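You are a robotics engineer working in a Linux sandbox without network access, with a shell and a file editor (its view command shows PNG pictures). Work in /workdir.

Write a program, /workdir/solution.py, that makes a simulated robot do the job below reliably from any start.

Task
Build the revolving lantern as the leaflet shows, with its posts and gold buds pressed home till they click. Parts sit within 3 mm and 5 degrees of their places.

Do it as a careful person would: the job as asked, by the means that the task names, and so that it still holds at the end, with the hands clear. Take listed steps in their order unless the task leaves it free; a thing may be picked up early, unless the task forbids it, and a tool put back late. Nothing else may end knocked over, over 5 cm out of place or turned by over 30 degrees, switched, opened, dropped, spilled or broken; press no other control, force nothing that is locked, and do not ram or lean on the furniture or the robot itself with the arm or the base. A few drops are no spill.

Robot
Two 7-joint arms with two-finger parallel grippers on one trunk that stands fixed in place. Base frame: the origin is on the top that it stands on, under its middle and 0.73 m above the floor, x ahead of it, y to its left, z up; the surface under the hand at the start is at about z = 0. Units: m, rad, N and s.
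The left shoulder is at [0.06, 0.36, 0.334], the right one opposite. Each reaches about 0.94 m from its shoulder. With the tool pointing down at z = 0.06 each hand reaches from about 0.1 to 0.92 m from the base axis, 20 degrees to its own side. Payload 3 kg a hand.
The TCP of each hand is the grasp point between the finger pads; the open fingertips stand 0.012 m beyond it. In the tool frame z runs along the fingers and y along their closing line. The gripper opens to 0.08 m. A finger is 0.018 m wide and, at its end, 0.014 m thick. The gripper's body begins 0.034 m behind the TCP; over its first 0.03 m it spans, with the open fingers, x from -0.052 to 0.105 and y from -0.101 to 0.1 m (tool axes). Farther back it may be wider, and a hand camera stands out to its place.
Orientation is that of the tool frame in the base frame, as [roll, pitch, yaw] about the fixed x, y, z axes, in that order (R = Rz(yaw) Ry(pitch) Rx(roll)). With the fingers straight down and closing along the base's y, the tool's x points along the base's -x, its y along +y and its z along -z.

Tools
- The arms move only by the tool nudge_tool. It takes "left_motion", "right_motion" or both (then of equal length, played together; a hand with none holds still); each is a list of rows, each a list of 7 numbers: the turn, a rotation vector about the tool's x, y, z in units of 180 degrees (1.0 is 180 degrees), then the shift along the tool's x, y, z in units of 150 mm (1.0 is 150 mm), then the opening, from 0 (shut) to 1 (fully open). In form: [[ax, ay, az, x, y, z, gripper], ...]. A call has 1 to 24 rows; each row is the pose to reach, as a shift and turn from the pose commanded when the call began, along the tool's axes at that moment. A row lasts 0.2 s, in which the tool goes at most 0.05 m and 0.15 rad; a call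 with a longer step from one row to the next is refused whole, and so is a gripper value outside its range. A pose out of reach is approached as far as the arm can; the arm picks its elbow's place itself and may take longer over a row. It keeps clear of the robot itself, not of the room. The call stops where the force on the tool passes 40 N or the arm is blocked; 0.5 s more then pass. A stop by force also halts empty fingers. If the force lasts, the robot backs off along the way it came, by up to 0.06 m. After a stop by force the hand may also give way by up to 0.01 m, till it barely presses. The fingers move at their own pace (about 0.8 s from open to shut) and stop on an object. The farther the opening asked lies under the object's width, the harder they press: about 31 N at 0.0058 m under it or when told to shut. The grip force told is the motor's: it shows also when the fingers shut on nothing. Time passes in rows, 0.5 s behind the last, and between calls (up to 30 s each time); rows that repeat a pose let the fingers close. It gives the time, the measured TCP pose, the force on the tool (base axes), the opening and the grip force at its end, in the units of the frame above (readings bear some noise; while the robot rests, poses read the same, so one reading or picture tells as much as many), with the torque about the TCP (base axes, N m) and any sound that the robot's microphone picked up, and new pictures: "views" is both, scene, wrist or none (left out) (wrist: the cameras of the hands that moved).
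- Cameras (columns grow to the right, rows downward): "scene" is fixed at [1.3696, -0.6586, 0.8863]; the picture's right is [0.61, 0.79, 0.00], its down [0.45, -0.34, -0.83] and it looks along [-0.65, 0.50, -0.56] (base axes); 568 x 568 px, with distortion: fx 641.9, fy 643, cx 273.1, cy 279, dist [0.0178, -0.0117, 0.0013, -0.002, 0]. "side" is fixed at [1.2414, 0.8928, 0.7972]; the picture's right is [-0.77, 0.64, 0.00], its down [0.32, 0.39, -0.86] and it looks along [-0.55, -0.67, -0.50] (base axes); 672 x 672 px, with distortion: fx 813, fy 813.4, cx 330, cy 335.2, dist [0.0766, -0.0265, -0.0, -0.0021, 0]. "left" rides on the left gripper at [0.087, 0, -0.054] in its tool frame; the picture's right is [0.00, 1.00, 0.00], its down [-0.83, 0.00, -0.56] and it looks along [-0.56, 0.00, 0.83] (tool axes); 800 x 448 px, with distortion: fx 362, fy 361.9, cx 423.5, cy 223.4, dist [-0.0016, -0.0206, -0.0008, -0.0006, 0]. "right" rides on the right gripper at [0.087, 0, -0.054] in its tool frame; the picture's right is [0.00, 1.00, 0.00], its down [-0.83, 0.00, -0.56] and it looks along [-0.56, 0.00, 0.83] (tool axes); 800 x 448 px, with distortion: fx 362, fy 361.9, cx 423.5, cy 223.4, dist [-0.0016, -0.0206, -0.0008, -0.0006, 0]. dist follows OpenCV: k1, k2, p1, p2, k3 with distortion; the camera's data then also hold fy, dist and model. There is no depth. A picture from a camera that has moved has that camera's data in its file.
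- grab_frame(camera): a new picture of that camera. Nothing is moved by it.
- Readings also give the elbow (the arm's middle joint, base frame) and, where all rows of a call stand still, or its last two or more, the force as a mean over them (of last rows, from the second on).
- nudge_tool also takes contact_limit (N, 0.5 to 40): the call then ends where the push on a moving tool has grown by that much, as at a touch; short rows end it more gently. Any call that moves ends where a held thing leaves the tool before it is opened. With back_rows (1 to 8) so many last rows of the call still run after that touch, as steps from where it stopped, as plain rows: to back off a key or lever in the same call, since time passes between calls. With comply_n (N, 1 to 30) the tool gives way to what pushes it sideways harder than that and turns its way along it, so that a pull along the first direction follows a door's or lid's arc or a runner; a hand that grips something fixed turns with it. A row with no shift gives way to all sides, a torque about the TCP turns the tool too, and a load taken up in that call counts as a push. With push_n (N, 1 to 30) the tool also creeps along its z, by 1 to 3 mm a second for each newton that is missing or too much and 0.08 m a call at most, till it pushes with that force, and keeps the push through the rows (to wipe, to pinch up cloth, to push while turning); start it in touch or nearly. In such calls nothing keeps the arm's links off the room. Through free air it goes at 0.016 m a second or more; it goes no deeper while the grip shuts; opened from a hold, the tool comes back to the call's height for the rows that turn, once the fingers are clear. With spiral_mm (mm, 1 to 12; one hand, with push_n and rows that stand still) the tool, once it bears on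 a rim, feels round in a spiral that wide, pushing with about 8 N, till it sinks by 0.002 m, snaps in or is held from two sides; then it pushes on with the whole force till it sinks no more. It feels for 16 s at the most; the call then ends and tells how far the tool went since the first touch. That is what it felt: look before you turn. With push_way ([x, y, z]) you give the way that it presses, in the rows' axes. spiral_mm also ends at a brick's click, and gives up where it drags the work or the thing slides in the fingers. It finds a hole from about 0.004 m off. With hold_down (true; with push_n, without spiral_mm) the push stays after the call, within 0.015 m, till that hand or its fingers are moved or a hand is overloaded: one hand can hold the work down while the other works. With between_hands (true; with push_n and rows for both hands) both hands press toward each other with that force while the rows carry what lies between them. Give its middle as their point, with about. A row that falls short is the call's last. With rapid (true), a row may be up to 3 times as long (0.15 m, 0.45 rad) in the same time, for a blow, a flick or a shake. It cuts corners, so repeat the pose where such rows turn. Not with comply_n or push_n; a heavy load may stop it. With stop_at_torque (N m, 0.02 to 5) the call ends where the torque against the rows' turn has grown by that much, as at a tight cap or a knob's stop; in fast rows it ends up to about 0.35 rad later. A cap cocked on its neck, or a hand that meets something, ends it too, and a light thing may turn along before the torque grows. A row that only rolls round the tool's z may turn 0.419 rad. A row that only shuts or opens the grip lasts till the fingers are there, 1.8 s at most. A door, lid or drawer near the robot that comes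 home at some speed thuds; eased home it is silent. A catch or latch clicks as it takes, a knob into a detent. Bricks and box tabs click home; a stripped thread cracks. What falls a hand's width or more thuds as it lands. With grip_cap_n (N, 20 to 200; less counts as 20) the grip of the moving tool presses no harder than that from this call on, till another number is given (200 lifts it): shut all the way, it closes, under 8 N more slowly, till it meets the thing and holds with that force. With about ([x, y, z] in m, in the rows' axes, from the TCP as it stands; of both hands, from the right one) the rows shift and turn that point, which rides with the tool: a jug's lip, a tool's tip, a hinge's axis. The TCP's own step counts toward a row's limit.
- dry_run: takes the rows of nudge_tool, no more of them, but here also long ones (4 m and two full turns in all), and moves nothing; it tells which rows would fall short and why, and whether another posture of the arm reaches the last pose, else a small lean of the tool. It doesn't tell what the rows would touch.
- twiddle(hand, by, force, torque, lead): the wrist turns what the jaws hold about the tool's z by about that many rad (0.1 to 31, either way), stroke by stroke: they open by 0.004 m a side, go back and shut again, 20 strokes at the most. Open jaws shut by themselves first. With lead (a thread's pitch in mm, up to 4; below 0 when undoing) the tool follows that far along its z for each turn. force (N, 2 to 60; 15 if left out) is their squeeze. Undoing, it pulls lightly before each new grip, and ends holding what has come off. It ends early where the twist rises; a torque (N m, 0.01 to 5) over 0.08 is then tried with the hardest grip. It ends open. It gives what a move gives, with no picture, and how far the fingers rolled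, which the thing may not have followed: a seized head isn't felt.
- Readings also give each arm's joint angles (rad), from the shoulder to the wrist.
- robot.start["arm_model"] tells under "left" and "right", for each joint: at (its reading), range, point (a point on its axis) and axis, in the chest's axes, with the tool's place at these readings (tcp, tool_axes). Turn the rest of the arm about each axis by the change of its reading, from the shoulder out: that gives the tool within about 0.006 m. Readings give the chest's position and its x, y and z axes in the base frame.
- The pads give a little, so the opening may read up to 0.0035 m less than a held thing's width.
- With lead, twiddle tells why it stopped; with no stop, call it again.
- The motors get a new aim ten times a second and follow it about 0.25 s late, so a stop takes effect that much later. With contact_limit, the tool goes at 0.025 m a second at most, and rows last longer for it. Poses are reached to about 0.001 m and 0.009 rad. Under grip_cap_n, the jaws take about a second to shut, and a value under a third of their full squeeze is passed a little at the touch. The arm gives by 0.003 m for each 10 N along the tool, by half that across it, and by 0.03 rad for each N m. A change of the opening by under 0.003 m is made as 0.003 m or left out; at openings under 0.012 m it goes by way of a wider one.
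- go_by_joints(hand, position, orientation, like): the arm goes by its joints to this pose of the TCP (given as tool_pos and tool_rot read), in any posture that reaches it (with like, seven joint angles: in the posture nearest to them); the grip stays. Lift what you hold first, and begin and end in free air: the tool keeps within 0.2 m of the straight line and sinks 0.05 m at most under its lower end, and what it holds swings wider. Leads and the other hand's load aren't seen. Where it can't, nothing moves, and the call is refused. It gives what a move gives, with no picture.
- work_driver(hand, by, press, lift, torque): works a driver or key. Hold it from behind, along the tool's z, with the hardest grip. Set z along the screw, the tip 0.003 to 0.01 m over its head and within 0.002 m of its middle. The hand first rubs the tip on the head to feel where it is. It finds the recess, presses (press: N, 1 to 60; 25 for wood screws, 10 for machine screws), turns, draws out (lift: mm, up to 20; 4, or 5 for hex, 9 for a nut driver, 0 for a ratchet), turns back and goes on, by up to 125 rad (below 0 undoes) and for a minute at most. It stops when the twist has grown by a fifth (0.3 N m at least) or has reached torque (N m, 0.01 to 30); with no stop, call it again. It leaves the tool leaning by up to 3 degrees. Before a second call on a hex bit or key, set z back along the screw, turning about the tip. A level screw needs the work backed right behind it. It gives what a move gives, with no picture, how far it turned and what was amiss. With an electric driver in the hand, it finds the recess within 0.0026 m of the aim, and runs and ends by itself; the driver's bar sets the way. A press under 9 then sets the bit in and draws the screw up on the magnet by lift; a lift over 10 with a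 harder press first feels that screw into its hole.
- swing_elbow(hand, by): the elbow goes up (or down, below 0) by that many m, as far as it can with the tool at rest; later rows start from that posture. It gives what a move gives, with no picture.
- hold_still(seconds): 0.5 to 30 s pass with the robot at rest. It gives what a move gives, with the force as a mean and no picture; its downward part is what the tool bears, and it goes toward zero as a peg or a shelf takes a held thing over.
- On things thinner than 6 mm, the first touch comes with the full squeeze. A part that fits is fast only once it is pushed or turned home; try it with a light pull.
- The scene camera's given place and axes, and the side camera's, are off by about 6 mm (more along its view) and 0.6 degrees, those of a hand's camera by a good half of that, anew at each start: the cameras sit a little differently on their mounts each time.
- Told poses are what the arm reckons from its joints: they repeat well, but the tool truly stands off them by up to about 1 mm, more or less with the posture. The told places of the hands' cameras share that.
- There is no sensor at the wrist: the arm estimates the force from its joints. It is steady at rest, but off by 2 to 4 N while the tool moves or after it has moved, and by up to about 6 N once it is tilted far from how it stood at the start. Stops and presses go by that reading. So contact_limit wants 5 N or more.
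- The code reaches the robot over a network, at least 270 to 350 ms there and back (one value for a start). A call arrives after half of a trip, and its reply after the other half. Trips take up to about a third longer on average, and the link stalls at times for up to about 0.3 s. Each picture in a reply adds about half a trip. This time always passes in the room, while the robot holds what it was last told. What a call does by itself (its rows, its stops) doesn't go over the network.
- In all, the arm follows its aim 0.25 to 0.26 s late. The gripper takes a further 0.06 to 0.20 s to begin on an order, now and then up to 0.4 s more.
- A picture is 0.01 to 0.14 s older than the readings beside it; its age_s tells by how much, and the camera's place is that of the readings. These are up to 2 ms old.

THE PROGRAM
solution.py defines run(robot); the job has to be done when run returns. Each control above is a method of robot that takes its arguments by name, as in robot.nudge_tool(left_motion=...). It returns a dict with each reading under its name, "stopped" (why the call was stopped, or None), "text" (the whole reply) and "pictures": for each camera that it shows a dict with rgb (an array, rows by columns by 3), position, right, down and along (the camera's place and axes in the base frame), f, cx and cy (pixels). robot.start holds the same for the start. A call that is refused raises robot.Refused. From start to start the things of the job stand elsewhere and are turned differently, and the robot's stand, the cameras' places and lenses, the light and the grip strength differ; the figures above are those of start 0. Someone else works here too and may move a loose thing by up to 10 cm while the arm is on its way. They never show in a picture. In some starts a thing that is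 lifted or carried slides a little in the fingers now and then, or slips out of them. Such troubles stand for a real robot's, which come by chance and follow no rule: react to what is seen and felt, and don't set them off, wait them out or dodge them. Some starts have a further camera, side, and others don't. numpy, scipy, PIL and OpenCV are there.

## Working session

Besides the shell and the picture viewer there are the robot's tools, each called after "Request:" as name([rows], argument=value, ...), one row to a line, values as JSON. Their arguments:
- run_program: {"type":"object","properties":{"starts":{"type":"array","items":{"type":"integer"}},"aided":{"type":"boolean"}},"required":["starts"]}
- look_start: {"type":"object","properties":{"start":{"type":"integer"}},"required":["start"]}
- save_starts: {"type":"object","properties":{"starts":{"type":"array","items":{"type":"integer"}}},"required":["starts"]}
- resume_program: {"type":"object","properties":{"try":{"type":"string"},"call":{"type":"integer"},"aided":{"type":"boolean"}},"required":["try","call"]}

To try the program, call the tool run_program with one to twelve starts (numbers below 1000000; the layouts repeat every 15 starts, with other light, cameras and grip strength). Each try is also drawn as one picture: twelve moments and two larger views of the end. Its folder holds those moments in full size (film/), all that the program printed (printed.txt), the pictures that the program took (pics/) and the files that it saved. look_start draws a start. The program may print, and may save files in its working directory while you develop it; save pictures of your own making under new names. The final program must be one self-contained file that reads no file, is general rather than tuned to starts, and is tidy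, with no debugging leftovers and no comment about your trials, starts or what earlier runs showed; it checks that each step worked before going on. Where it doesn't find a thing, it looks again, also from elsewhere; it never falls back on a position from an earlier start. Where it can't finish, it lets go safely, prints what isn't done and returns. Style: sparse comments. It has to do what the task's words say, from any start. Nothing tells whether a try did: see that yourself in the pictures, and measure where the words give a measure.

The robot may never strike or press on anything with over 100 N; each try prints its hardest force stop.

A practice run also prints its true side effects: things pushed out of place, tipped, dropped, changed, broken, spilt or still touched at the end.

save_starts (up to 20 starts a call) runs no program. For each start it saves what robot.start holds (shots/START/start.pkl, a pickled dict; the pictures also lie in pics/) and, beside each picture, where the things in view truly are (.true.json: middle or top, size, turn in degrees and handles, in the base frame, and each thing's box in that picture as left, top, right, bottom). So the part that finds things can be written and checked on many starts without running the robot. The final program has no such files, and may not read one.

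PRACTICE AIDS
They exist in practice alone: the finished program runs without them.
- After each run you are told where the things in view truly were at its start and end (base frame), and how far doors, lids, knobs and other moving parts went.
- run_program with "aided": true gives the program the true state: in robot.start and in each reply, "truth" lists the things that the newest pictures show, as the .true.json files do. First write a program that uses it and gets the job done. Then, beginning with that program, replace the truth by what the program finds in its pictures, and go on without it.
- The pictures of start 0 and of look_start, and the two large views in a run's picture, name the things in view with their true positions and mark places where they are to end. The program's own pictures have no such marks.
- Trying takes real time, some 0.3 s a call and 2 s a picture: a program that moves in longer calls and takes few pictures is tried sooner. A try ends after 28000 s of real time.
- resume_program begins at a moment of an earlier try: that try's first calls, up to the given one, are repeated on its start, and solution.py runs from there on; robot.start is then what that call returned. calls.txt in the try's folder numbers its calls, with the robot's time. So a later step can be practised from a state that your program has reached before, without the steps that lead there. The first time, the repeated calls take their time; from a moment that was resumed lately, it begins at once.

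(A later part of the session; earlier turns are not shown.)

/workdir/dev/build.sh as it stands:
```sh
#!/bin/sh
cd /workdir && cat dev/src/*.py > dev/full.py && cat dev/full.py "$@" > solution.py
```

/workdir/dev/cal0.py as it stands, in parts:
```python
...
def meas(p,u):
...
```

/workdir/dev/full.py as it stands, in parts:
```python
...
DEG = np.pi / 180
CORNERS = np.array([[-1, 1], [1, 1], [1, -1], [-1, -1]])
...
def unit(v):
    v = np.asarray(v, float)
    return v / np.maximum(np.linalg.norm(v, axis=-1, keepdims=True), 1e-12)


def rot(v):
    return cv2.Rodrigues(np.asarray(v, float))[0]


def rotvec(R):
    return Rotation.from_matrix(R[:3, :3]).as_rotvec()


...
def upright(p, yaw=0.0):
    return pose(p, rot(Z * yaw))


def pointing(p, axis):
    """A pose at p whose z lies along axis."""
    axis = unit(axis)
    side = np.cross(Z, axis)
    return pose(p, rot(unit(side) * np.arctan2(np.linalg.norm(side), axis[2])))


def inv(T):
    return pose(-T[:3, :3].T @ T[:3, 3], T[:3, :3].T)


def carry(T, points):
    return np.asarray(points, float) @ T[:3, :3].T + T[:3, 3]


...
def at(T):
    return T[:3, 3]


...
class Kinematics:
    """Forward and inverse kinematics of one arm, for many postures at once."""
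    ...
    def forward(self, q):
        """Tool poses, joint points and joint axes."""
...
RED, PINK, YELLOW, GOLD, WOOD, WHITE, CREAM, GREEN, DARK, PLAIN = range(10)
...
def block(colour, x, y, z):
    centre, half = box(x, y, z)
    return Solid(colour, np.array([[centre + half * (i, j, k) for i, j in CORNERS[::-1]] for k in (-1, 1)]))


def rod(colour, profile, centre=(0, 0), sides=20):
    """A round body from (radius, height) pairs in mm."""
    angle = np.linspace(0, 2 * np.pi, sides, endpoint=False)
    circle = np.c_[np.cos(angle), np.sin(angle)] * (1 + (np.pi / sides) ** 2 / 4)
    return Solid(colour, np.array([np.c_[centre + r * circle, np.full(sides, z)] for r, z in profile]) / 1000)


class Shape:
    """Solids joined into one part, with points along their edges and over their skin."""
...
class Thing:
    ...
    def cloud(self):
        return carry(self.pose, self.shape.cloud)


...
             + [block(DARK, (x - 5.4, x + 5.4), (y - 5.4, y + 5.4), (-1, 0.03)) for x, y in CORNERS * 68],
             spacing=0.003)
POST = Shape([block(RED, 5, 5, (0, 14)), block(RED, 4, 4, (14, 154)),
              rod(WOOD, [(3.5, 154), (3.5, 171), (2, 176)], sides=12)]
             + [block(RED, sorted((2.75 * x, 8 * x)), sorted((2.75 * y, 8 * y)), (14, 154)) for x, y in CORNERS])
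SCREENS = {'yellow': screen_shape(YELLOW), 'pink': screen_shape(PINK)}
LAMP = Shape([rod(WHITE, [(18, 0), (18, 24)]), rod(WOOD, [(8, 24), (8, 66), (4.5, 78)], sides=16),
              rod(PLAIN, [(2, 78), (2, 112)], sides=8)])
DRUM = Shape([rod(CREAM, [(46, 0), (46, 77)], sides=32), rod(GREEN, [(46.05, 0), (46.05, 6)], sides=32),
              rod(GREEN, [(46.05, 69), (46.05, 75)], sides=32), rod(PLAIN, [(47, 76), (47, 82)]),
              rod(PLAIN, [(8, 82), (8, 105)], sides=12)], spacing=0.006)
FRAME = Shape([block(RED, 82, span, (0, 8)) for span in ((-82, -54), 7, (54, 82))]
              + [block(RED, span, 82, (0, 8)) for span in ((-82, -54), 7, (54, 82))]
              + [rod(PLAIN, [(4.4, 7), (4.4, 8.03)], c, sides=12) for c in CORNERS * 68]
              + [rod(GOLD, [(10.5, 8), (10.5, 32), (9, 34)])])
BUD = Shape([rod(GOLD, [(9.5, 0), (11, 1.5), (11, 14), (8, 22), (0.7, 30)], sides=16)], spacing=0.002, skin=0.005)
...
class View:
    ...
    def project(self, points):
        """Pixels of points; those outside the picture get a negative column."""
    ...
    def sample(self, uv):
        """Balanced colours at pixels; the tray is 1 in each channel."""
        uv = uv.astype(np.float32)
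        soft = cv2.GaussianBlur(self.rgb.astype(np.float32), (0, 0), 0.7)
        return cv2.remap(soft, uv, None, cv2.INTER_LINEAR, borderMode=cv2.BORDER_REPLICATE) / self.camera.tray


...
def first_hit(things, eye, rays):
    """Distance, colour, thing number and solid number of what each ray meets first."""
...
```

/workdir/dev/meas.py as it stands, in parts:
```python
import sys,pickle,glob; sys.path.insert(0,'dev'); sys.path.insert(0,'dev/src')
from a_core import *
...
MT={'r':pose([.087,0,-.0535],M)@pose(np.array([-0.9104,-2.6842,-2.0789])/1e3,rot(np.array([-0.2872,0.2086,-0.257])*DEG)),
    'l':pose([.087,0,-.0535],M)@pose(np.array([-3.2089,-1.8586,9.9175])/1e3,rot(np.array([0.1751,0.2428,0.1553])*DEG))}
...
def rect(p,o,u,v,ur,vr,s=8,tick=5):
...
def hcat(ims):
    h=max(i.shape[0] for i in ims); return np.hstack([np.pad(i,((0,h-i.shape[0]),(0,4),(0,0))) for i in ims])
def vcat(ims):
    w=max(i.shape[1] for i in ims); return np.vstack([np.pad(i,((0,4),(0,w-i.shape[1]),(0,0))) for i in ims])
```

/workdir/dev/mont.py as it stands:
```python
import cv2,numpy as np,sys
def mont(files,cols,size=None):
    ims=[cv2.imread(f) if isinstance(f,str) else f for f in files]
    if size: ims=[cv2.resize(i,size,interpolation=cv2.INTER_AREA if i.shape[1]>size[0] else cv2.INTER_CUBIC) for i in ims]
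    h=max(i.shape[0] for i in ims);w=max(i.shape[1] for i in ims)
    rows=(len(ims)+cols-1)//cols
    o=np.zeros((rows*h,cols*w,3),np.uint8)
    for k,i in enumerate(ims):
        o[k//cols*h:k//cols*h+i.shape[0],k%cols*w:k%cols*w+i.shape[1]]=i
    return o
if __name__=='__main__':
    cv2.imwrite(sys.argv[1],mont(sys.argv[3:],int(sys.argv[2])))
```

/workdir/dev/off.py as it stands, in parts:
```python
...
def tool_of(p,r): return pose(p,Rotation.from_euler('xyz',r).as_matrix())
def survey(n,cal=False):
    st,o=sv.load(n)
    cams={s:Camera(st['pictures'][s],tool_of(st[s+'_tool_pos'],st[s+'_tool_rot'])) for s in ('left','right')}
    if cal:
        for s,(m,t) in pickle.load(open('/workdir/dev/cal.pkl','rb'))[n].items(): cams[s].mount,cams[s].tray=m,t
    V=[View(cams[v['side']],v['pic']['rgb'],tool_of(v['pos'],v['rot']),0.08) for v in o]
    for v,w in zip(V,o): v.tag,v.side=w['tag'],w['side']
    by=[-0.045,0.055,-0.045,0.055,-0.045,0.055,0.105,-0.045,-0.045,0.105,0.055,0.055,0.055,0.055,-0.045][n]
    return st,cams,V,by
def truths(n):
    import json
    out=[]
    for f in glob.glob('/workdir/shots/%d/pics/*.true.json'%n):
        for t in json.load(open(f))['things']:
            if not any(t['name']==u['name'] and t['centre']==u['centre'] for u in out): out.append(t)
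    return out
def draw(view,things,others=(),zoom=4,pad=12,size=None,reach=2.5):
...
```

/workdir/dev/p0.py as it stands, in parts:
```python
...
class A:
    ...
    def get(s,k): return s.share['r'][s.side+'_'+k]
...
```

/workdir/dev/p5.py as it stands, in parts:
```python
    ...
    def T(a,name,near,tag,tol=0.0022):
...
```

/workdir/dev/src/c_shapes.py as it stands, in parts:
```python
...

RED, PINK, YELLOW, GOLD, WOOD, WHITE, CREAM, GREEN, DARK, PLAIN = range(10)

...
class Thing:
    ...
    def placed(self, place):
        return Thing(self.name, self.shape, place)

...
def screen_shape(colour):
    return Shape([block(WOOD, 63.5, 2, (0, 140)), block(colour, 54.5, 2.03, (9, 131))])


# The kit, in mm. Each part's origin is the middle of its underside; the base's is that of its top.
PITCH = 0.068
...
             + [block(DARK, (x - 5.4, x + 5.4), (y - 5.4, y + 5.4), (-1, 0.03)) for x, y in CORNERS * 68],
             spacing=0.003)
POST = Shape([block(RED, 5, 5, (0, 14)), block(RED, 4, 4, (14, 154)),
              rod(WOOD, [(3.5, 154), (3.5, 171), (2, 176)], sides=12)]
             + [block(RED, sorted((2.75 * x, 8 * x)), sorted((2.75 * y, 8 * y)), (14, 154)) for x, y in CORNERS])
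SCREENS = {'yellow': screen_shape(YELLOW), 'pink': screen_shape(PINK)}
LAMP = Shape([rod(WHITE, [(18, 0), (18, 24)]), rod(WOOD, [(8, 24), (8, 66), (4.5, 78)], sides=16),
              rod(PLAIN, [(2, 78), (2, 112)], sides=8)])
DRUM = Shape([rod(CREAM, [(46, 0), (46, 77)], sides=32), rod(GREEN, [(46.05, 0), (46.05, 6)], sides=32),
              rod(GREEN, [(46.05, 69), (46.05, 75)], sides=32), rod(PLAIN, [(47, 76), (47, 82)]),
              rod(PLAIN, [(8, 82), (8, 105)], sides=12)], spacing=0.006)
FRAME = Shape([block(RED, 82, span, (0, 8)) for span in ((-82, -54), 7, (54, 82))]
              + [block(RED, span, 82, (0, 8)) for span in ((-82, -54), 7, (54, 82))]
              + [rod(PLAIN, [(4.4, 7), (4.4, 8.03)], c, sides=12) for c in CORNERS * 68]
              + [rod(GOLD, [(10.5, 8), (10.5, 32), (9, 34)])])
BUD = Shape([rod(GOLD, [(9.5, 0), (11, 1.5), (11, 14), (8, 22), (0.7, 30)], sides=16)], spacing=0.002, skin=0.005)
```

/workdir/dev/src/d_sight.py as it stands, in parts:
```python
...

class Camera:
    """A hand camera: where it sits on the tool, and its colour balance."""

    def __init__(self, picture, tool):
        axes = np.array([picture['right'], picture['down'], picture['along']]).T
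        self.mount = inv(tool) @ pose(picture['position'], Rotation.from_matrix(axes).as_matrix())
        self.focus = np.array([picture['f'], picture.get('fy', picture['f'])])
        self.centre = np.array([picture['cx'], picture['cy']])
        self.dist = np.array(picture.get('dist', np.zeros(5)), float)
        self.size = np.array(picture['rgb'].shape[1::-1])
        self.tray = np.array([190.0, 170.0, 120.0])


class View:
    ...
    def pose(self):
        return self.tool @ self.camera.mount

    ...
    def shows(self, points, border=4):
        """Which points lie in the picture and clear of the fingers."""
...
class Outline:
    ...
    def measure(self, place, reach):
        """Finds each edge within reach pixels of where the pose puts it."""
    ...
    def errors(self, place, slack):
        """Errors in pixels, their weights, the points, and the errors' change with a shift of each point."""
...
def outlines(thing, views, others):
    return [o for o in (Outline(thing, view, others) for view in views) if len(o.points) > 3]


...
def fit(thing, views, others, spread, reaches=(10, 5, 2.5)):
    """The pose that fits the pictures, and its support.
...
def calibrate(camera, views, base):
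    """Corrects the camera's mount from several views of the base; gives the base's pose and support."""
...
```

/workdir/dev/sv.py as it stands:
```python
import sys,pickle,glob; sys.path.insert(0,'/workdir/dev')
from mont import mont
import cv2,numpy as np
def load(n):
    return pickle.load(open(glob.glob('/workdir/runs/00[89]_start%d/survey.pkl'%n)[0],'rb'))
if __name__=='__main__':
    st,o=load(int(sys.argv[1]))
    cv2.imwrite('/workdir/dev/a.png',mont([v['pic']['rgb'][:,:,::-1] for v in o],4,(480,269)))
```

```bash
cd /workdir/dev && cat > t3.py <<'E'
from off import *
res={}
for n in range(15):
    st,o=sv.load(n)
    for mode in ('tool','told','toldR','fk'):
      st,cams,V,by=survey(n,True)
      chest=pose(st['chest position'],np.array(st['chest axes']).T)
      for s in cams:
        c=cams[s]; vs=[]; nom=Camera(st['pictures'][s],tool_of(st[s+'_tool_pos'],st[s+'_tool_rot'])).mount
        K=Kinematics(st['arm_model'][s],chest)
        for v,w in zip(V,o):
            if v.side!=s: continue
            told=Camera(w['pic'],np.eye(4)).mount@inv(nom)
            if mode=='told': v.tool=told
            if mode=='toldR': v.tool=pose(at(v.tool),told)
            if mode=='fk': v.tool=K.forward(np.array(w['q']))[0][0]
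            vs.append(v)
        use=[v for v in vs if v.shows(carry(upright([0.475,by,0.04]),np.c_[CORNERS*.085,np.zeros(4)])).sum()>=3]
        P,sup=calibrate(c,use,Thing('b',BASE,upright([0.475,by,0.04])))
        sh=[]
        for l in outlines(Thing('b',BASE,P),use,()):
            l.measure(P,4); e,w,pts,pull=l.errors(P,3)
            J=np.c_[l.normal]; sh.append(np.linalg.solve(J.T*w@J,J.T@(w*e)))
        res.setdefault(mode,[]).append(np.r_[(at(P)-[0.475,by,0.04])*1e3,rotvec(P)/DEG,np.sqrt(np.mean(np.square(sh))),len(use)])
for m,r in res.items():
    r=np.array(r); print(m,'mean',r.mean(0),'std',r.std(0),'max',abs(r).max(0))
print(np.array(res['tool'])[[8+1,18,27]])
st,o=sv.load(4)
for w in o[:10]: print((np.array(w['pos'])-w['pos0'])*1e3,rotvec(tool_of(w['pos'],w['rot'])@inv(tool_of(w['pos0'],w['rot0'])))/DEG,(np.array(w['pos'])-at(w['cmd']))*1e3,rotvec(tool_of(w['pos'],w['rot'])@inv(w['cmd']))/DEG,w['pic'].get('age_s'))
print([ (sv.load(n)[0]['pictures']['right'][k]) for n in (0,1,2) for k in ('f','fy','cx','cy')])
E
python3 t3.py
```

```text
tool mean [-0.07  0.   -0.59 -0.06  0.03  0.01  0.18  7.73] std [0.28 0.38 0.45 0.09 0.07 0.11 0.06 0.44] max [0.8  0.9  1.74 0.26 0.17 0.32 0.35 8.  ]
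told mean [ 0.05 -0.05 -0.91 -0.02  0.03  0.01  0.14  7.73] std [0.68 0.89 0.35 0.12 0.08 0.07 0.04 0.44] max [2.1  2.25 1.56 0.26 0.22 0.19 0.31 8.  ]
toldR mean [-0.02  0.03 -0.64 -0.03  0.03  0.01  0.13  7.73] std [0.32 0.43 0.4  0.12 0.07 0.08 0.04 0.44] max [0.92 1.02 1.59 0.32 0.18 0.25 0.28 8.  ]
fk mean [-0.14  0.07 -0.54  0.    0.02 -0.03  0.38  7.73] std [0.37 0.56 1.18 0.14 0.11 0.14 0.11 0.44] max [1.03 1.56 2.9  0.36 0.22 0.35 0.65 8.  ]
[[ 0.36 -0.62 -0.91  0.08  0.02  0.05  0.25  8.  ]
 [ 0.59 -0.11 -0.28 -0.06 -0.04  0.32  0.35  8.  ]
 [-0.8   0.73 -1.74 -0.26  0.1   0.16  0.13  8.  ]]
[-0.1 -0.1  0. ] [-0.   -0.11  0.  ] [ 0.1 -0.2 -0.2] [ 0.08 -0.21 -0.14] 0.104
[0.2 1.5 0.1] [-0.11  0.    0.06] [0.  0.1 0.6] [-0.03 -0.21 -0.07] 0.087
[ 1.1 -1.5  0.3] [ 0.2  -0.   -0.23] [ 0.5  0.  -0.1] [ 0.02 -0.21 -0.1 ] 0.107
[ 0.2  0.  -0.1] [-0.    0.11 -0.  ] [-0.05 -0.2  -0.1 ] [-0.09  0.1   0.1 ] 0.094
[-0.1  0.3  0. ] [-0.08 -0.08 -0.04] [0.07 0.39 0.  ] [-0.08 -0.04  0.14] 0.103
[0.8 0.5 0.1] [ 0.11  0.1  -0.17] [0.29 0.64 0.2 ] [ 0.21  0.1  -0.07] 0.107
[ 0.1  0.1 -0.3] [-0.08  0.08 -0.08] [-0.07  0.19  0.  ] [ 0.    0.28 -0.01] 0.095
[ 0.1 -0.3  0.2] [ 0.11 -0.   -0.18] [0.35 0.1  0.2 ] [ 0.03  0.08 -0.21] 0.086
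[ 0.2  0.3 -0.2] [-0.23 -0.   -0.11] [ 0.1 -0.2  0.6] [-0.15  0.08  0.03] 0.093
[0.1 0.1 0. ] [0. 0. 0.] [ 0.  -0.3 -0.5] [-0.15 -0.03  0.03] 0.097
[362.0, 361.9, 423.5, 223.4, 362.0, 361.9, 423.5, 223.4, 362.0, 361.9, 423.5, 223.4]
```

```bash
cd /workdir/dev && python3 - <<'E'
s=open('off.py').read()
s=s.replace("""tool_of(v['pos'],v['rot']),0.08) for v in o]""","""pose(v['pos'],Camera(v['pic'],np.eye(4)).mount@inv(nom[v['side']])),0.08) for v in o]""")
s=s.replace("    if cal:\n","    nom={s:c.mount for s,c in cams.items()}\n    if cal:\n")
s+='''
def true_things(n,by):
    out=[Thing('base',BASE,upright([0.475,by,0.04]))]
    for t in truths(n):
        c=np.array(t['centre']); y=t['yaw']*DEG; nm=t['name']
        if 'post' in nm: out.append(Thing('post',POST,upright(c-Z*0.088)))
        if 'screen' in nm: out.append(Thing(nm,SCREENS[nm.split()[0]],upright(c-Z*0.07)))
        if 'frame' in nm: out.append(Thing('frame',FRAME,upright(c-Z*0.017,y)))
        for k,S,h in (('lamp',LAMP,.056),('drum',DRUM,.0525),('bud',BUD,.015)):
            if k in nm:
                a=t['tilt']*DEG; d=rot(Z*(y-np.pi/2))@X
                if k=='drum': d=X
                if k=='lamp' and a>1: d=-Y
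                ax=Z*np.cos(a)+d*np.sin(a); out.append(Thing(k,S,pointing(c-h*ax,ax)))
    return out
'''
open('off.py','w').write(s)
E
cat > t1.py <<'E'
from off import *
import full
out={}
for half in (85,84.6,84.8):
  B=Shape([block(RED, half, half, (-0.2, 0)), block(PLAIN, half, half, (-20, -0.2)), rod(PLAIN, [(22, 0), (22, 8)])]+ [block(DARK, (x - 5.4, x + 5.4), (y - 5.4, y + 5.4), (-1, 0.03)) for x, y in CORNERS * 68],spacing=0.003)
  r=[]
  for n in range(15):
    st,cams,V,by=survey(n); out[n]={}
    for s in cams:
        c=cams[s]; vs=[v for v in V if v.side==s]; m0=c.mount.copy()
        ring=np.array([[0.475+x,by+y,0.012] for x in np.linspace(-.12,.12,25) for y in np.linspace(-.13,.13,25) if max(abs(x),abs(y))>.105])
        c.tray=np.ones(3); cs=np.array([np.median(v.sample(v.project(ring[v.shows(ring)])[None])[0],0) for v in vs if v.shows(ring).sum()>50]); c.tray=np.median(cs,0)
        P,sup=calibrate(c,vs,Thing('b',B,upright([0.475+.004,by-.003,0.04],0.02)))
        e=[]
        for l in outlines(Thing('b',B,P),vs,()):
            l.measure(P,2.5); er,w,_,_=l.errors(P,2); e.append([(er*w)[l.inner==k].sum() for k in (RED,DARK)]+[w[l.inner==k].sum() for k in (RED,DARK)])
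        e=np.sum(e,0)
        r.append(np.r_[(at(P)-[0.475,by,0.04])*1e3,rotvec(P)/DEG,sup,e[:2]/e[2:]])
        out[n][s]=(c.mount,c.tray)
  print(half,np.mean(r,0),np.std(r,0))
pickle.dump(out,open('/workdir/dev/cal.pkl','wb'))
E
python3 t1.py
cat > t4.py <<'E'
from off import *
S={}
rng=np.random.default_rng(0)
for n in range(15):
    st,cams,V,by=survey(n,True); T=true_things(n,by)
    for v in V:
        eye=at(v.pose)
        pts=[t.cloud[rng.integers(len(t.cloud),size=60)]+rng.normal(size=(60,3))*.003 for t in T]
        pts.append(np.c_[rng.uniform(.34,.62,150),by+rng.uniform(-.43,.4,150),np.full(150,.012)])
        pts.append(np.c_[rng.uniform(.65,.7,50),by+rng.uniform(-.43,.4,50),np.full(50,.0)])
        pts.append(np.c_[rng.uniform(.76,.85,50),by+rng.uniform(-.43,.4,50),np.full(50,.0)])
        pts.append(np.c_[rng.uniform(.2,.24,50),by+rng.uniform(-.1,.1,50),np.full(50,.08)])
        pts.append(np.c_[rng.uniform(.45,.6,50),by+rng.uniform(-.7,-.63,50),np.full(50,.09)])
        bg=np.repeat(['']*len(T)+['tray','table','floor','leaflet','counter'],[len(p) for p in pts]); pts=np.concatenate(pts)
        ok=v.shows(pts); pts=pts[ok]; bg=bg[ok]
        if not len(pts): continue
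        rays=unit(pts-eye); far,col,th,so=first_hit(T,eye,rays); good=np.ones(len(pts),bool)
        for d in (X,-X,Y,-Y):
            h=first_hit(T,eye,unit(rays+v.pose[:3,:3]@d*1.8/362)); good&=(h[1]==col)&(h[2]==th)
        rgb=v.sample(v.project(pts)[None])[0]; r,g,b=np.log(rgb+.02).T; F=np.c_[r-g,g-b,r]
        for f,c,t,k in zip(F[good],col[good],th[good],bg[good]):
            key=T[t].name+' '+'RED PINK YELLOW GOLD WOOD WHITE CREAM GREEN DARK PLAIN'.split()[c] if t>=0 else k
            if key: S.setdefault(key,[]).append(f)
for k in sorted(S):
    f=np.array(S[k]); print('%-22s%6d'%(k,len(f)),*[np.percentile(f[:,i],[3,15,50,85,97]) for i in range(3)])
pickle.dump(S,open('cols.pkl','wb'))
E
python3 t4.py
```

```text
85 [-0.03  0.04 -0.59 -0.04  0.02  0.    0.88 -0.02  0.29] [0.33 0.42 0.43 0.16 0.07 0.08 0.03 0.04 0.08]
84.6 [-0.11  0.03 -0.42 -0.06  0.    0.    0.86 -0.15  0.25] [0.32 0.43 0.41 0.22 0.08 0.08 0.02 0.04 0.08]
84.8 [-0.06  0.04 -0.52 -0.07  0.02 -0.    0.87 -0.08  0.27] [0.32 0.42 0.41 0.15 0.07 0.08 0.03 0.04 0.08]
base DARK                149 [0.55 0.68 0.84 0.96 1.06] [-0.27 -0.24 -0.21 -0.17 -0.13] [-1.59 -1.46 -1.3  -1.15 -0.81]
base PLAIN              1736 [0.07 0.17 0.49 0.82 0.89] [-0.29 -0.24  0.04  0.17  0.25] [-0.82 -0.66 -0.43 -0.25 -0.01]
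base RED               16022 [0.57 0.76 0.84 0.9  0.96] [-0.28 -0.25 -0.23 -0.19 -0.16] [-0.37 -0.3  -0.23 -0.17 -0.12]
bud GOLD               24167 [0.01 0.07 0.11 0.18 0.23] [0.01 0.16 0.22 0.3  0.36] [-0.64 -0.42 -0.28 -0.16 -0.04]
counter                 1853 [-0.14 -0.13 -0.13 -0.12 -0.11] [-0.29 -0.28 -0.27 -0.26 -0.25] [-0.09 -0.03  0.04  0.11  0.16]
drum CREAM              3314 [-0.06 -0.05 -0.03  0.01  0.51] [-0.16 -0.13 -0.1  -0.07 -0.03] [-0.97 -0.32 -0.09  0.02  0.1 ]
drum GREEN                54 [-0.29 -0.18 -0.12 -0.06 -0.05] [-0.13 -0.12 -0.07 -0.01  0.12] [-0.82 -0.44 -0.26 -0.12 -0.  ]
drum PLAIN              8436 [-0.13  0.01  0.08  0.1   0.12] [-0.09  0.04  0.17  0.2   0.23] [-1.15 -0.65 -0.33 -0.14  0.06]
floor                   2418 [0.09 0.1  0.11 0.12 0.14] [0.19 0.2  0.22 0.24 0.26] [-0.23 -0.14 -0.06 -0.    0.05]
frame GOLD               422 [0.05 0.08 0.19 0.34 0.42] [0.14 0.17 0.21 0.36 0.39] [-0.5  -0.37 -0.26 -0.16 -0.03]
frame PLAIN               32 [0.06 0.09 0.42 0.63 0.92] [-0.18 -0.14 -0.04 -0.02  0.02] [-1.28 -1.16 -0.93 -0.75 -0.71]
frame RED               5656 [0.4  0.58 0.78 0.86 0.92] [-0.29 -0.27 -0.23 -0.17 -0.02] [-0.68 -0.33 -0.23 -0.17 -0.11]
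lamp PLAIN                51 [-0.02  0.03  0.08  0.16  0.22] [-0.2  -0.15 -0.    0.04  0.06] [-0.61 -0.47 -0.38 -0.26 -0.22]
lamp WHITE              2838 [-0.12 -0.11 -0.09 -0.01  0.03] [-0.28 -0.26 -0.24 -0.1  -0.04] [-0.57 -0.31 -0.01  0.12  0.18]
lamp WOOD               2931 [-0.02  0.02  0.05  0.07  0.1 ] [-0.01  0.09  0.16  0.19  0.21] [-0.21 -0.1  -0.    0.08  0.15]
leaflet                 2600 [-0.11 -0.11 -0.1  -0.04  0.28] [-0.28 -0.27 -0.26 -0.24 -0.17] [-0.64 -0.3  -0.01  0.08  0.15]
pink screen PINK       14784 [-0.05  0.05  0.38  0.42  0.45] [-0.43 -0.42 -0.34 -0.09  0.05] [-0.51 -0.3  -0.11 -0.    0.08]
pink screen WOOD        3794 [-0.02  0.02  0.07  0.11  0.2 ] [-0.06  0.01  0.08  0.12  0.17] [-0.66 -0.37 -0.17  0.01  0.12]
post RED               22681 [0.15 0.25 0.51 0.78 0.98] [-0.18 -0.1  -0.01  0.05  0.1 ] [-1.34 -1.07 -0.62 -0.39 -0.24]
post WOOD                765 [-0.01  0.02  0.05  0.12  0.18] [-0.03  0.01  0.06  0.11  0.14] [-0.48 -0.34 -0.18 -0.04  0.09]
table                   5228 [-0.05 -0.04 -0.02 -0.01 -0.  ] [-0.2  -0.18 -0.16 -0.14 -0.13] [-0.89 -0.75 -0.59 -0.46 -0.39]
tray                   16054 [-0.03 -0.02 -0.    0.03  0.07] [-0.07 -0.04 -0.    0.05  0.08] [-0.43 -0.14  0.03  0.11  0.16]
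yellow screen WOOD      2161 [-0.03 -0.01  0.05  0.11  0.15] [-0.11 -0.05  0.05  0.12  0.26] [-0.59 -0.36 -0.2   0.04  0.16]
yellow screen YELLOW    5740 [0.06 0.09 0.14 0.23 0.7 ] [0.08 0.37 0.53 0.58 0.61] [-0.67 -0.44 -0.23 -0.13 -0.07]
```

```bash
cd /workdir/dev
cat > t5.py <<'E'
from off import *
import meas
def rectv(v,o,u,w,ur,vr,s=3,tick=10):
    p=dict(T=v.pose,rgb=v.rgb,dist=v.camera.dist,f=v.camera.focus[0],fy=v.camera.focus[1],cx=v.camera.centre[0],cy=v.camera.centre[1])
    return meas.rect(p,o,u,w,ur,vr,s,tick)
if __name__=='__main__':
    st,cams,V,by=survey(4,True)
    o=[0.475,by,0.012]
    a=rectv(V[0],o,Y,-X,(-640,-340),(-260,260),1.5,20)
    b=rectv(V[11],o,Y,-X,(280,580),(-260,260),1.5,20)
    c=rectv(V[0],[0.475,by,0.09],Y,-X,(-700,-500),(-260,260),1.5,20)
    d=rectv(V[8],[0.475,by,0.0],Y,-X,(-260,260),(100,400),1.5,20)
    pk=pickle.load(open('/workdir/runs/013_start1/screens.pkl','rb')); pk['T']=pose(*pk['tool'])@meas.MT['r']
    e=meas.rect(pk,[0.475,0.055,0.026],Y,-X,(-430,-150),(-110,130),2,10)
    cv2.imwrite('a.png',meas.vcat([meas.hcat([a,b,c]),meas.hcat([d,e])]))
E
python3 t5.py
```

```text
Traceback (most recent call last):
  File "/workdir/dev/t5.py", line 2, in <module>
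    import meas
  File "/workdir/dev/meas.py", line 2, in <module>
    from a_core import *
ModuleNotFoundError: No module named 'a_core'
```

View /workdir/dev/a.png

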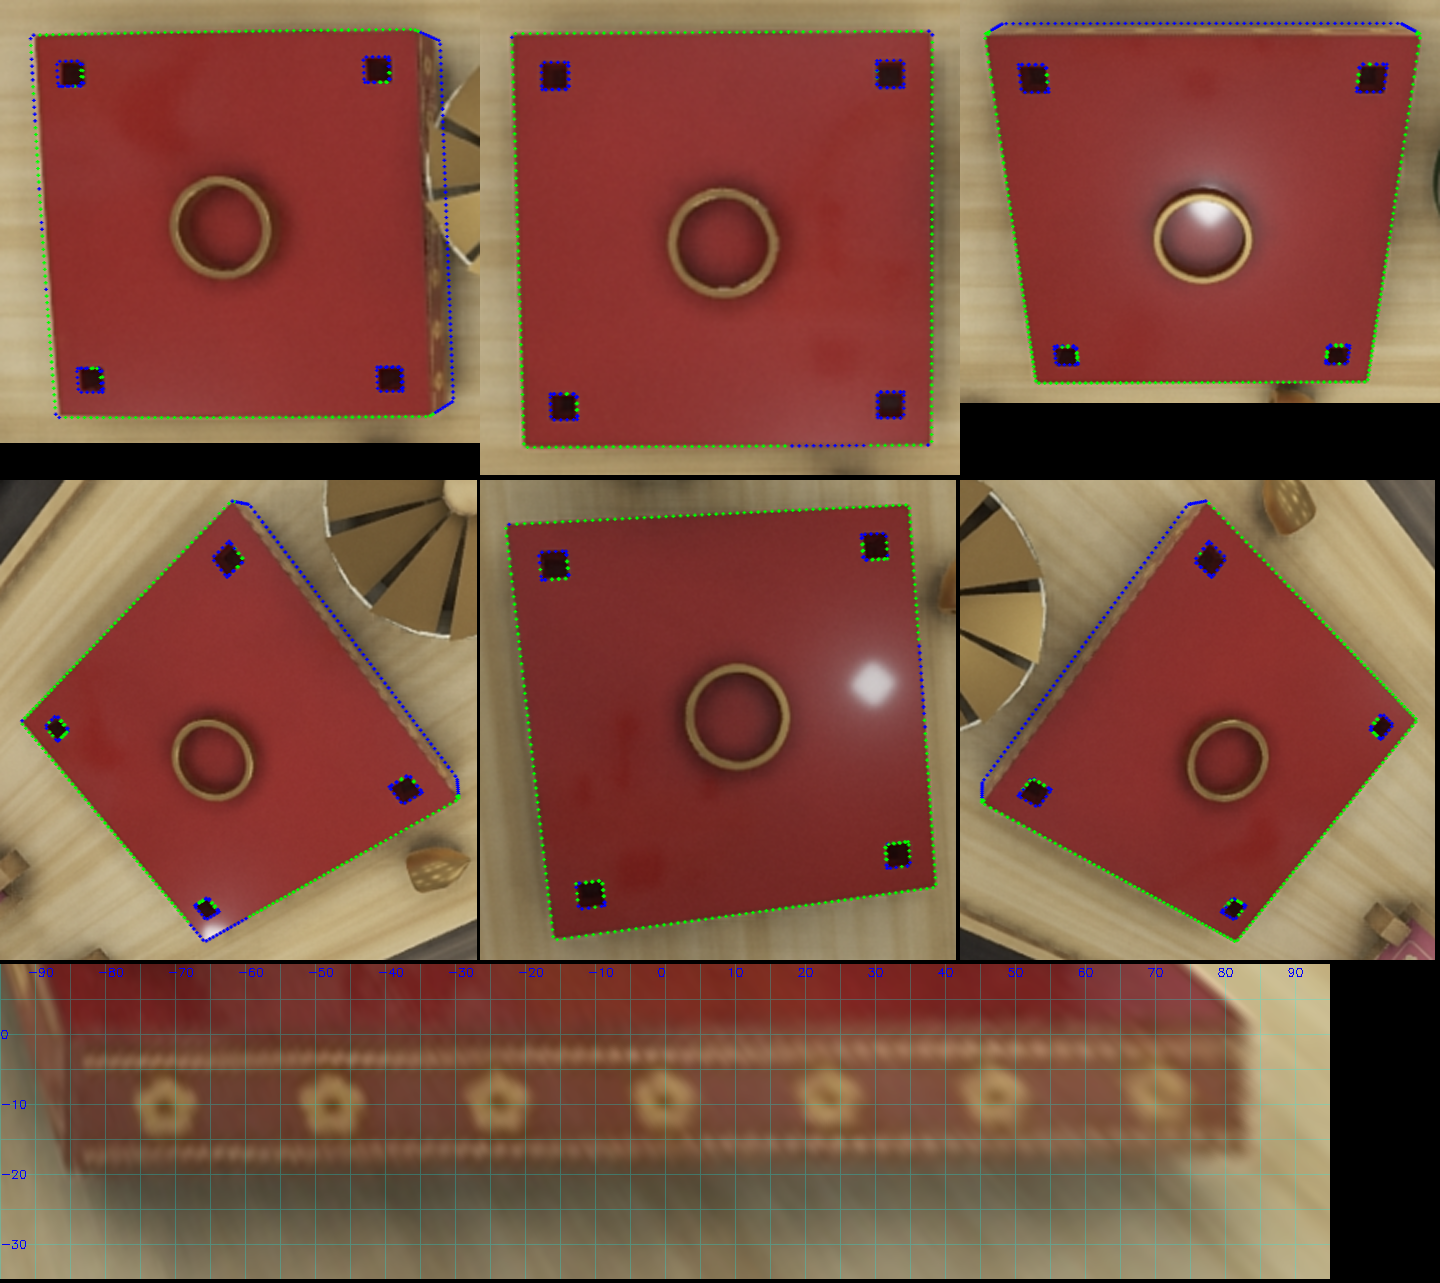

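```bash
cd /workdir/dev && sed -i "s#'dev'#'/workdir/dev'#; s#'dev/src'#'/workdir/dev/src'#; s#'runs/'#'/workdir/runs/'#" meas.py && rm a.png && python3 t5.py
```

```text
(no output)
```

View /workdir/dev/a.png

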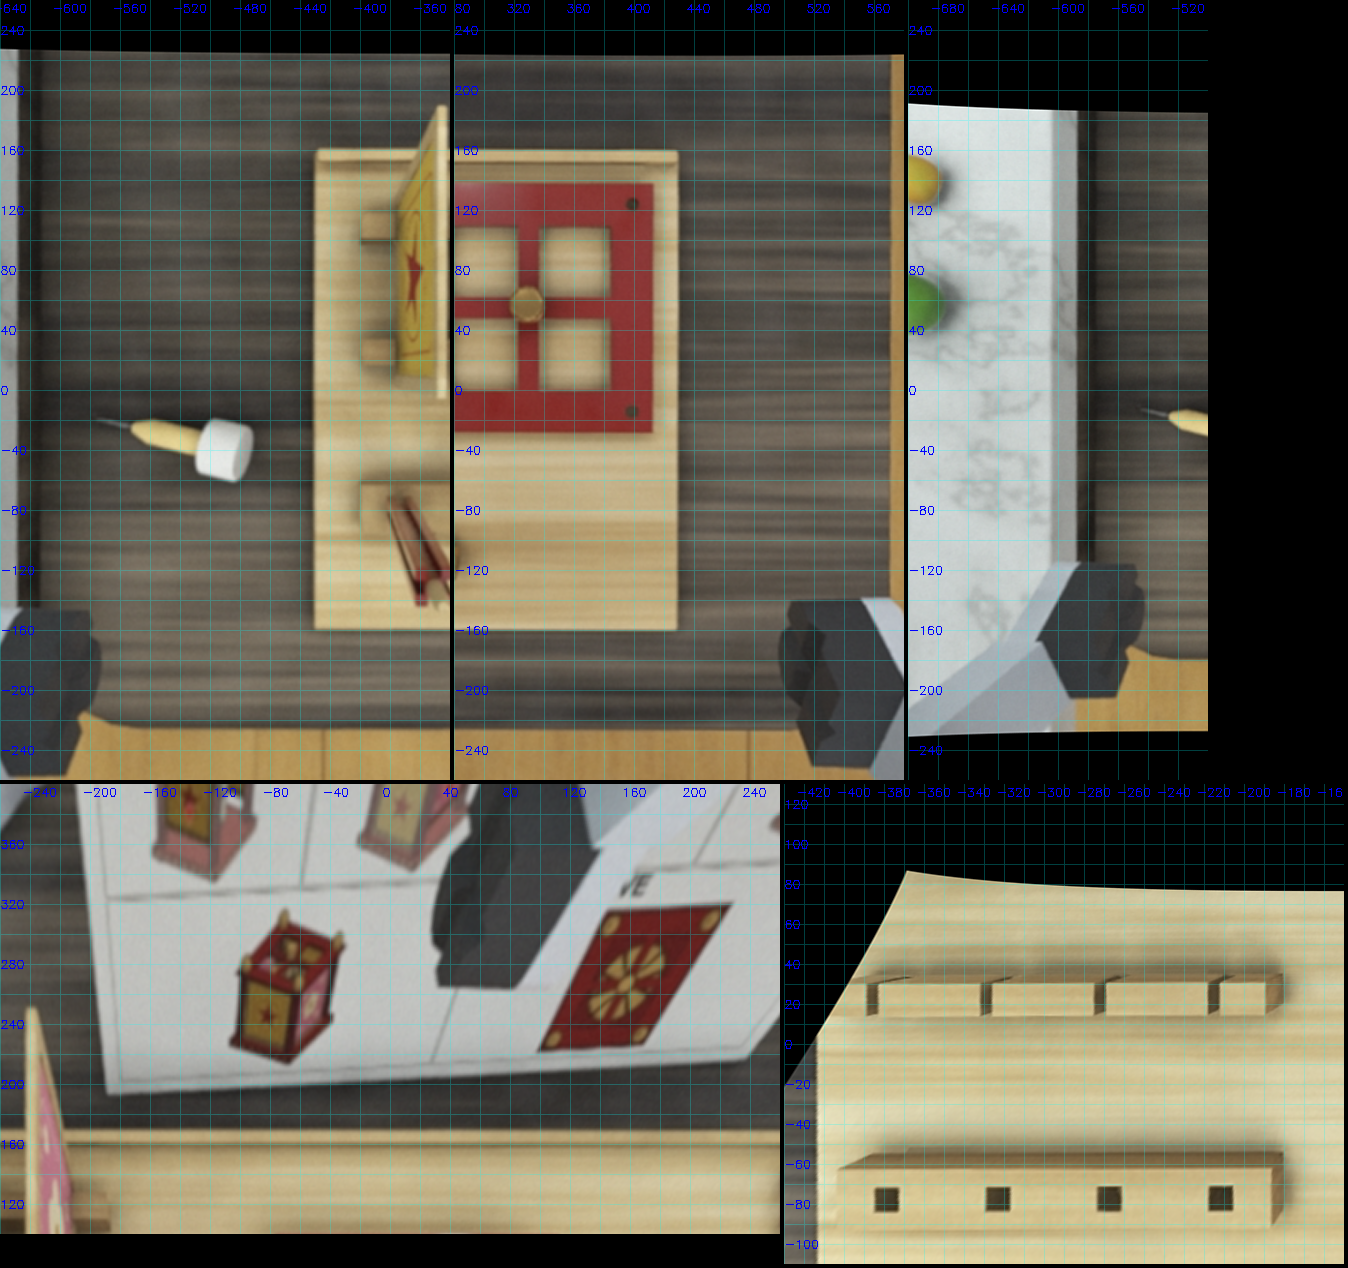

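```bash
cd /workdir/dev
python3 - <<'E'
s=open('src/c_shapes.py').read()
s=s.replace("RED, PINK, YELLOW, GOLD, WOOD, WHITE, CREAM, GREEN, DARK, PLAIN = range(10)","RED, MAROON, PINK, YELLOW, GOLD, WOOD, WHITE, GREEN, DARK, PLAIN = range(10)")
s=s[:s.index("# The kit, in mm.")]+'''# The kit, in mm. Each part's origin is the middle of its underside; the base's is that of its top.
PITCH = 0.068
BASE = Shape([block(RED, 85, 85, (-0.2, 0)), block(PLAIN, 85, 85, (-20, -0.2)), rod(PLAIN, [(22, 0), (22, 8)])]
             + [block(DARK, (x - 5.2, x + 5.2), (y - 5.2, y + 5.2), (-1, 0.03)) for x, y in CORNERS * 68],
             spacing=0.003)
POST = Shape([block(MAROON, 5, 5, (0, 14)), block(MAROON, 4, 4, (14, 154)),
              rod(WOOD, [(3.5, 154), (3.5, 171), (2, 176)], sides=12)]
             + [block(MAROON, sorted((2.75 * x, 8 * x)), sorted((2.75 * y, 8 * y)), (14, 154)) for x, y in CORNERS])
SCREENS = {'yellow': screen_shape(YELLOW), 'pink': screen_shape(PINK)}
LAMP = Shape([rod(WHITE, [(18, 0), (18, 24)]), rod(GOLD, [(8, 24), (8, 66), (4.5, 78)], sides=16),
              rod(PLAIN, [(2, 78), (2, 112)], sides=8)])
DRUM = Shape([rod(PLAIN, [(46, 0), (46, 77)], sides=32), rod(GREEN, [(46.05, 0), (46.05, 6)], sides=32),
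              rod(GREEN, [(46.05, 69), (46.05, 75)], sides=32), rod(GOLD, [(45.5, 77), (45.5, 80)]),
              rod(PLAIN, [(8, 80), (8, 105)], sides=12)], spacing=0.006)
FRAME_BARS = [(82, span) for span in ((-82, -54), 7, (54, 82))]
FRAME = Shape([block(colour, *spans, z) for bar in FRAME_BARS for spans in (bar, bar[::-1])
               for colour, z in ((PLAIN, (0, 7.8)), (RED, (7.8, 8)))]
              + [rod(PLAIN, [(4.4, 7), (4.4, 8.03)], c, sides=12) for c in CORNERS * 68]
              + [rod(GOLD, [(10.5, 8), (10.5, 32), (9, 34)])])
BUD = Shape([rod(GOLD, [(9.5, 0), (11, 1.5), (11, 14), (8, 22), (0.7, 30)], sides=16)], spacing=0.002, skin=0.005)
'''
open('src/c_shapes.py','w').write(s)
s=open('src/d_sight.py').read()
s=s.replace(s[s.index("TINTS"):s.index("class Camera")],'''# Ranges of log(red / green), log(green / blue) and log(red), each relative to the tray's wood.
TINTS = {RED: ((0.55, 3), (-1.2, 0.3), (-3, 0.5)), MAROON: ((0.2, 3), (-0.17, 0.22), (-4, -0.05)),
         PINK: ((0.22, 0.56), (-1, -0.25), (-1, 1)), YELLOW: ((-0.1, 0.4), (0.35, 2), (-1.2, 1)),
         GOLD: ((-0.05, 0.42), (0.1, 0.6), (-1.1, 1)), WOOD: ((-0.1, 0.22), (-0.11, 0.24), (-0.6, 1)),
         WHITE: ((-0.3, -0.03), (-0.6, -0.15), (-0.4, 1)), GREEN: ((-3, -0.14), (-0.4, 0.6), (-3, -0.2)),
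         DARK: ((-1, 3), (-2, 1), (-5, -0.85))}


''')
open('src/d_sight.py','w').write(s)
s=open('off.py').read()
s+='''
def pic(f,side=None,opening=None,n=1):
    p=pickle.load(open('/workdir/runs/'+f+'.pkl','rb')); side=p.get('side',side)
    st=pickle.load(open('/workdir/shots/%d/start.pkl'%n,'rb'))
    c=Camera(st['pictures'][side],tool_of(st[side+'_tool_pos'],st[side+'_tool_rot'])); nom=c.mount
    c.mount,c.tray=pickle.load(open('/workdir/dev/cal.pkl','rb'))[n][side]
    return View(c,p['rgb'],pose(p['tool'][0],Camera(p,np.eye(4)).mount@inv(nom)),p.get('opening',opening or 0.08))
'''
open('off.py','w').write(s)
E
cat > t6.py <<'E'
from off import *
import meas
def unwrap(v,P,r,s=5):
    e=carry(inv(P),at(v.pose)); a0=np.arctan2(e[1],e[0])
    a=a0+np.linspace(-1,1,300); h=np.arange(100,-10,-1/s)/1e3
    pts=np.stack([r*np.cos(a)[None]+0*h[:,None],r*np.sin(a)[None]+0*h[:,None],h[:,None]+0*a],-1)
    im=cv2.remap(np.ascontiguousarray(v.rgb[:,:,::-1]),v.project(carry(P,pts)).astype(np.float32),None,cv2.INTER_CUBIC)
    for t in range(-10,100,5):
        y=int((100-t)*s); cv2.line(im,(135,y),(165,y),(255,0,0),1)
        if t%10==0: cv2.putText(im,str(t),(168,y+4),0,.4,(255,0,0))
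    return im
ims=[]
v=pic('011_start1/drum_over'); ims.append(unwrap(v,upright(at(v.tool)-Z*0.0993),.046))
v=pic('011_start1/drum_pre'); ims.append(unwrap(v,upright([0.454,0.211,0.012]),.046))
v=pic('011_start1/lamp_over'); ims.append(unwrap(v,upright([0.454,0.211,0.012]),.046))
v=pic('012_start1/obs0'); ims.append(unwrap(v,upright([0.475,0.055,0.070]),.046))
v=pic('004_start1/drum0','left'); ims.append(unwrap(v,upright([0.454,0.211,0.012]),.046))
v=pic('004_start1/drum1','left'); ims.append(unwrap(v,upright([0.454,0.211,0.012]),.046))
row=[]
tight=[.002]*3+[.02]*3
for f,S,P in [('011_start1/lamp_pre',LAMP,upright([0.613,-0.076,0.012])),('011_start1/lamp_over',LAMP,upright([0.475,0.055,0.055])),('010_start1/post0',POST,upright([0.407,0.123,0.05])),
   ('013_start1/f_pre',FRAME,upright([0.42,0.385,0.012])),('013_start1/f_over',FRAME,upright([0.475,0.055,0.211])),('013_start1/b0_pre',BUD,pointing(np.array([0.574,0.301,0.023])-0.015*rot(Z*-61*DEG)@X,rot(Z*-61*DEG)@X)),
   ('013_start1/b0_pre2',BUD,upright([0.475,0.117,0.19])),('012_start1/s0_pre',SCREENS['pink'],upright([0.41,-0.152,0.016]))]:
    v=pic(f); t=Thing('',S,P); Q,sup=fit(t,[v],(),tight); print(f,(at(Q)-at(P))*1e3,rotvec(Q@inv(P))/DEG,round(sup,2))
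    row.append(draw(v,[t.placed(Q)],size=450))
cv2.imwrite('a.png',meas.vcat([meas.hcat(ims),mont(row,4)]))
E
rm a.png; python3 t6.py
```

```text
011_start1/lamp_pre [ 1.489   0.6185 -0.0787] [ 0.4687 -1.7091  0.0569] 0.44
011_start1/lamp_over [1.4982 0.8859 0.1107] [ 0.0015 -1.2966 -0.1844] 0.44
010_start1/post0 [ 3.1733 -0.3116  1.1595] [-0.1643 -0.309  -0.0358] 0.64
013_start1/f_pre [0.7081 0.3407 0.1471] [0.0362 0.0522 0.0176] 0.8
013_start1/f_over [1.1394 0.6227 0.5128] [0.0248 0.0841 0.0209] 0.45
013_start1/b0_pre [-0.536   0.6992 -1.0982] [-0.0923 -0.008  -0.3226] 0.65
013_start1/b0_pre2 [ 0.5267 -0.0644  0.2347] [-0.171   0.0202 -0.0168] 0.4
012_start1/s0_pre [ 1.8108 -2.518  -0.9059] [-1.2708 -1.7935  2.6336] 0.11
```

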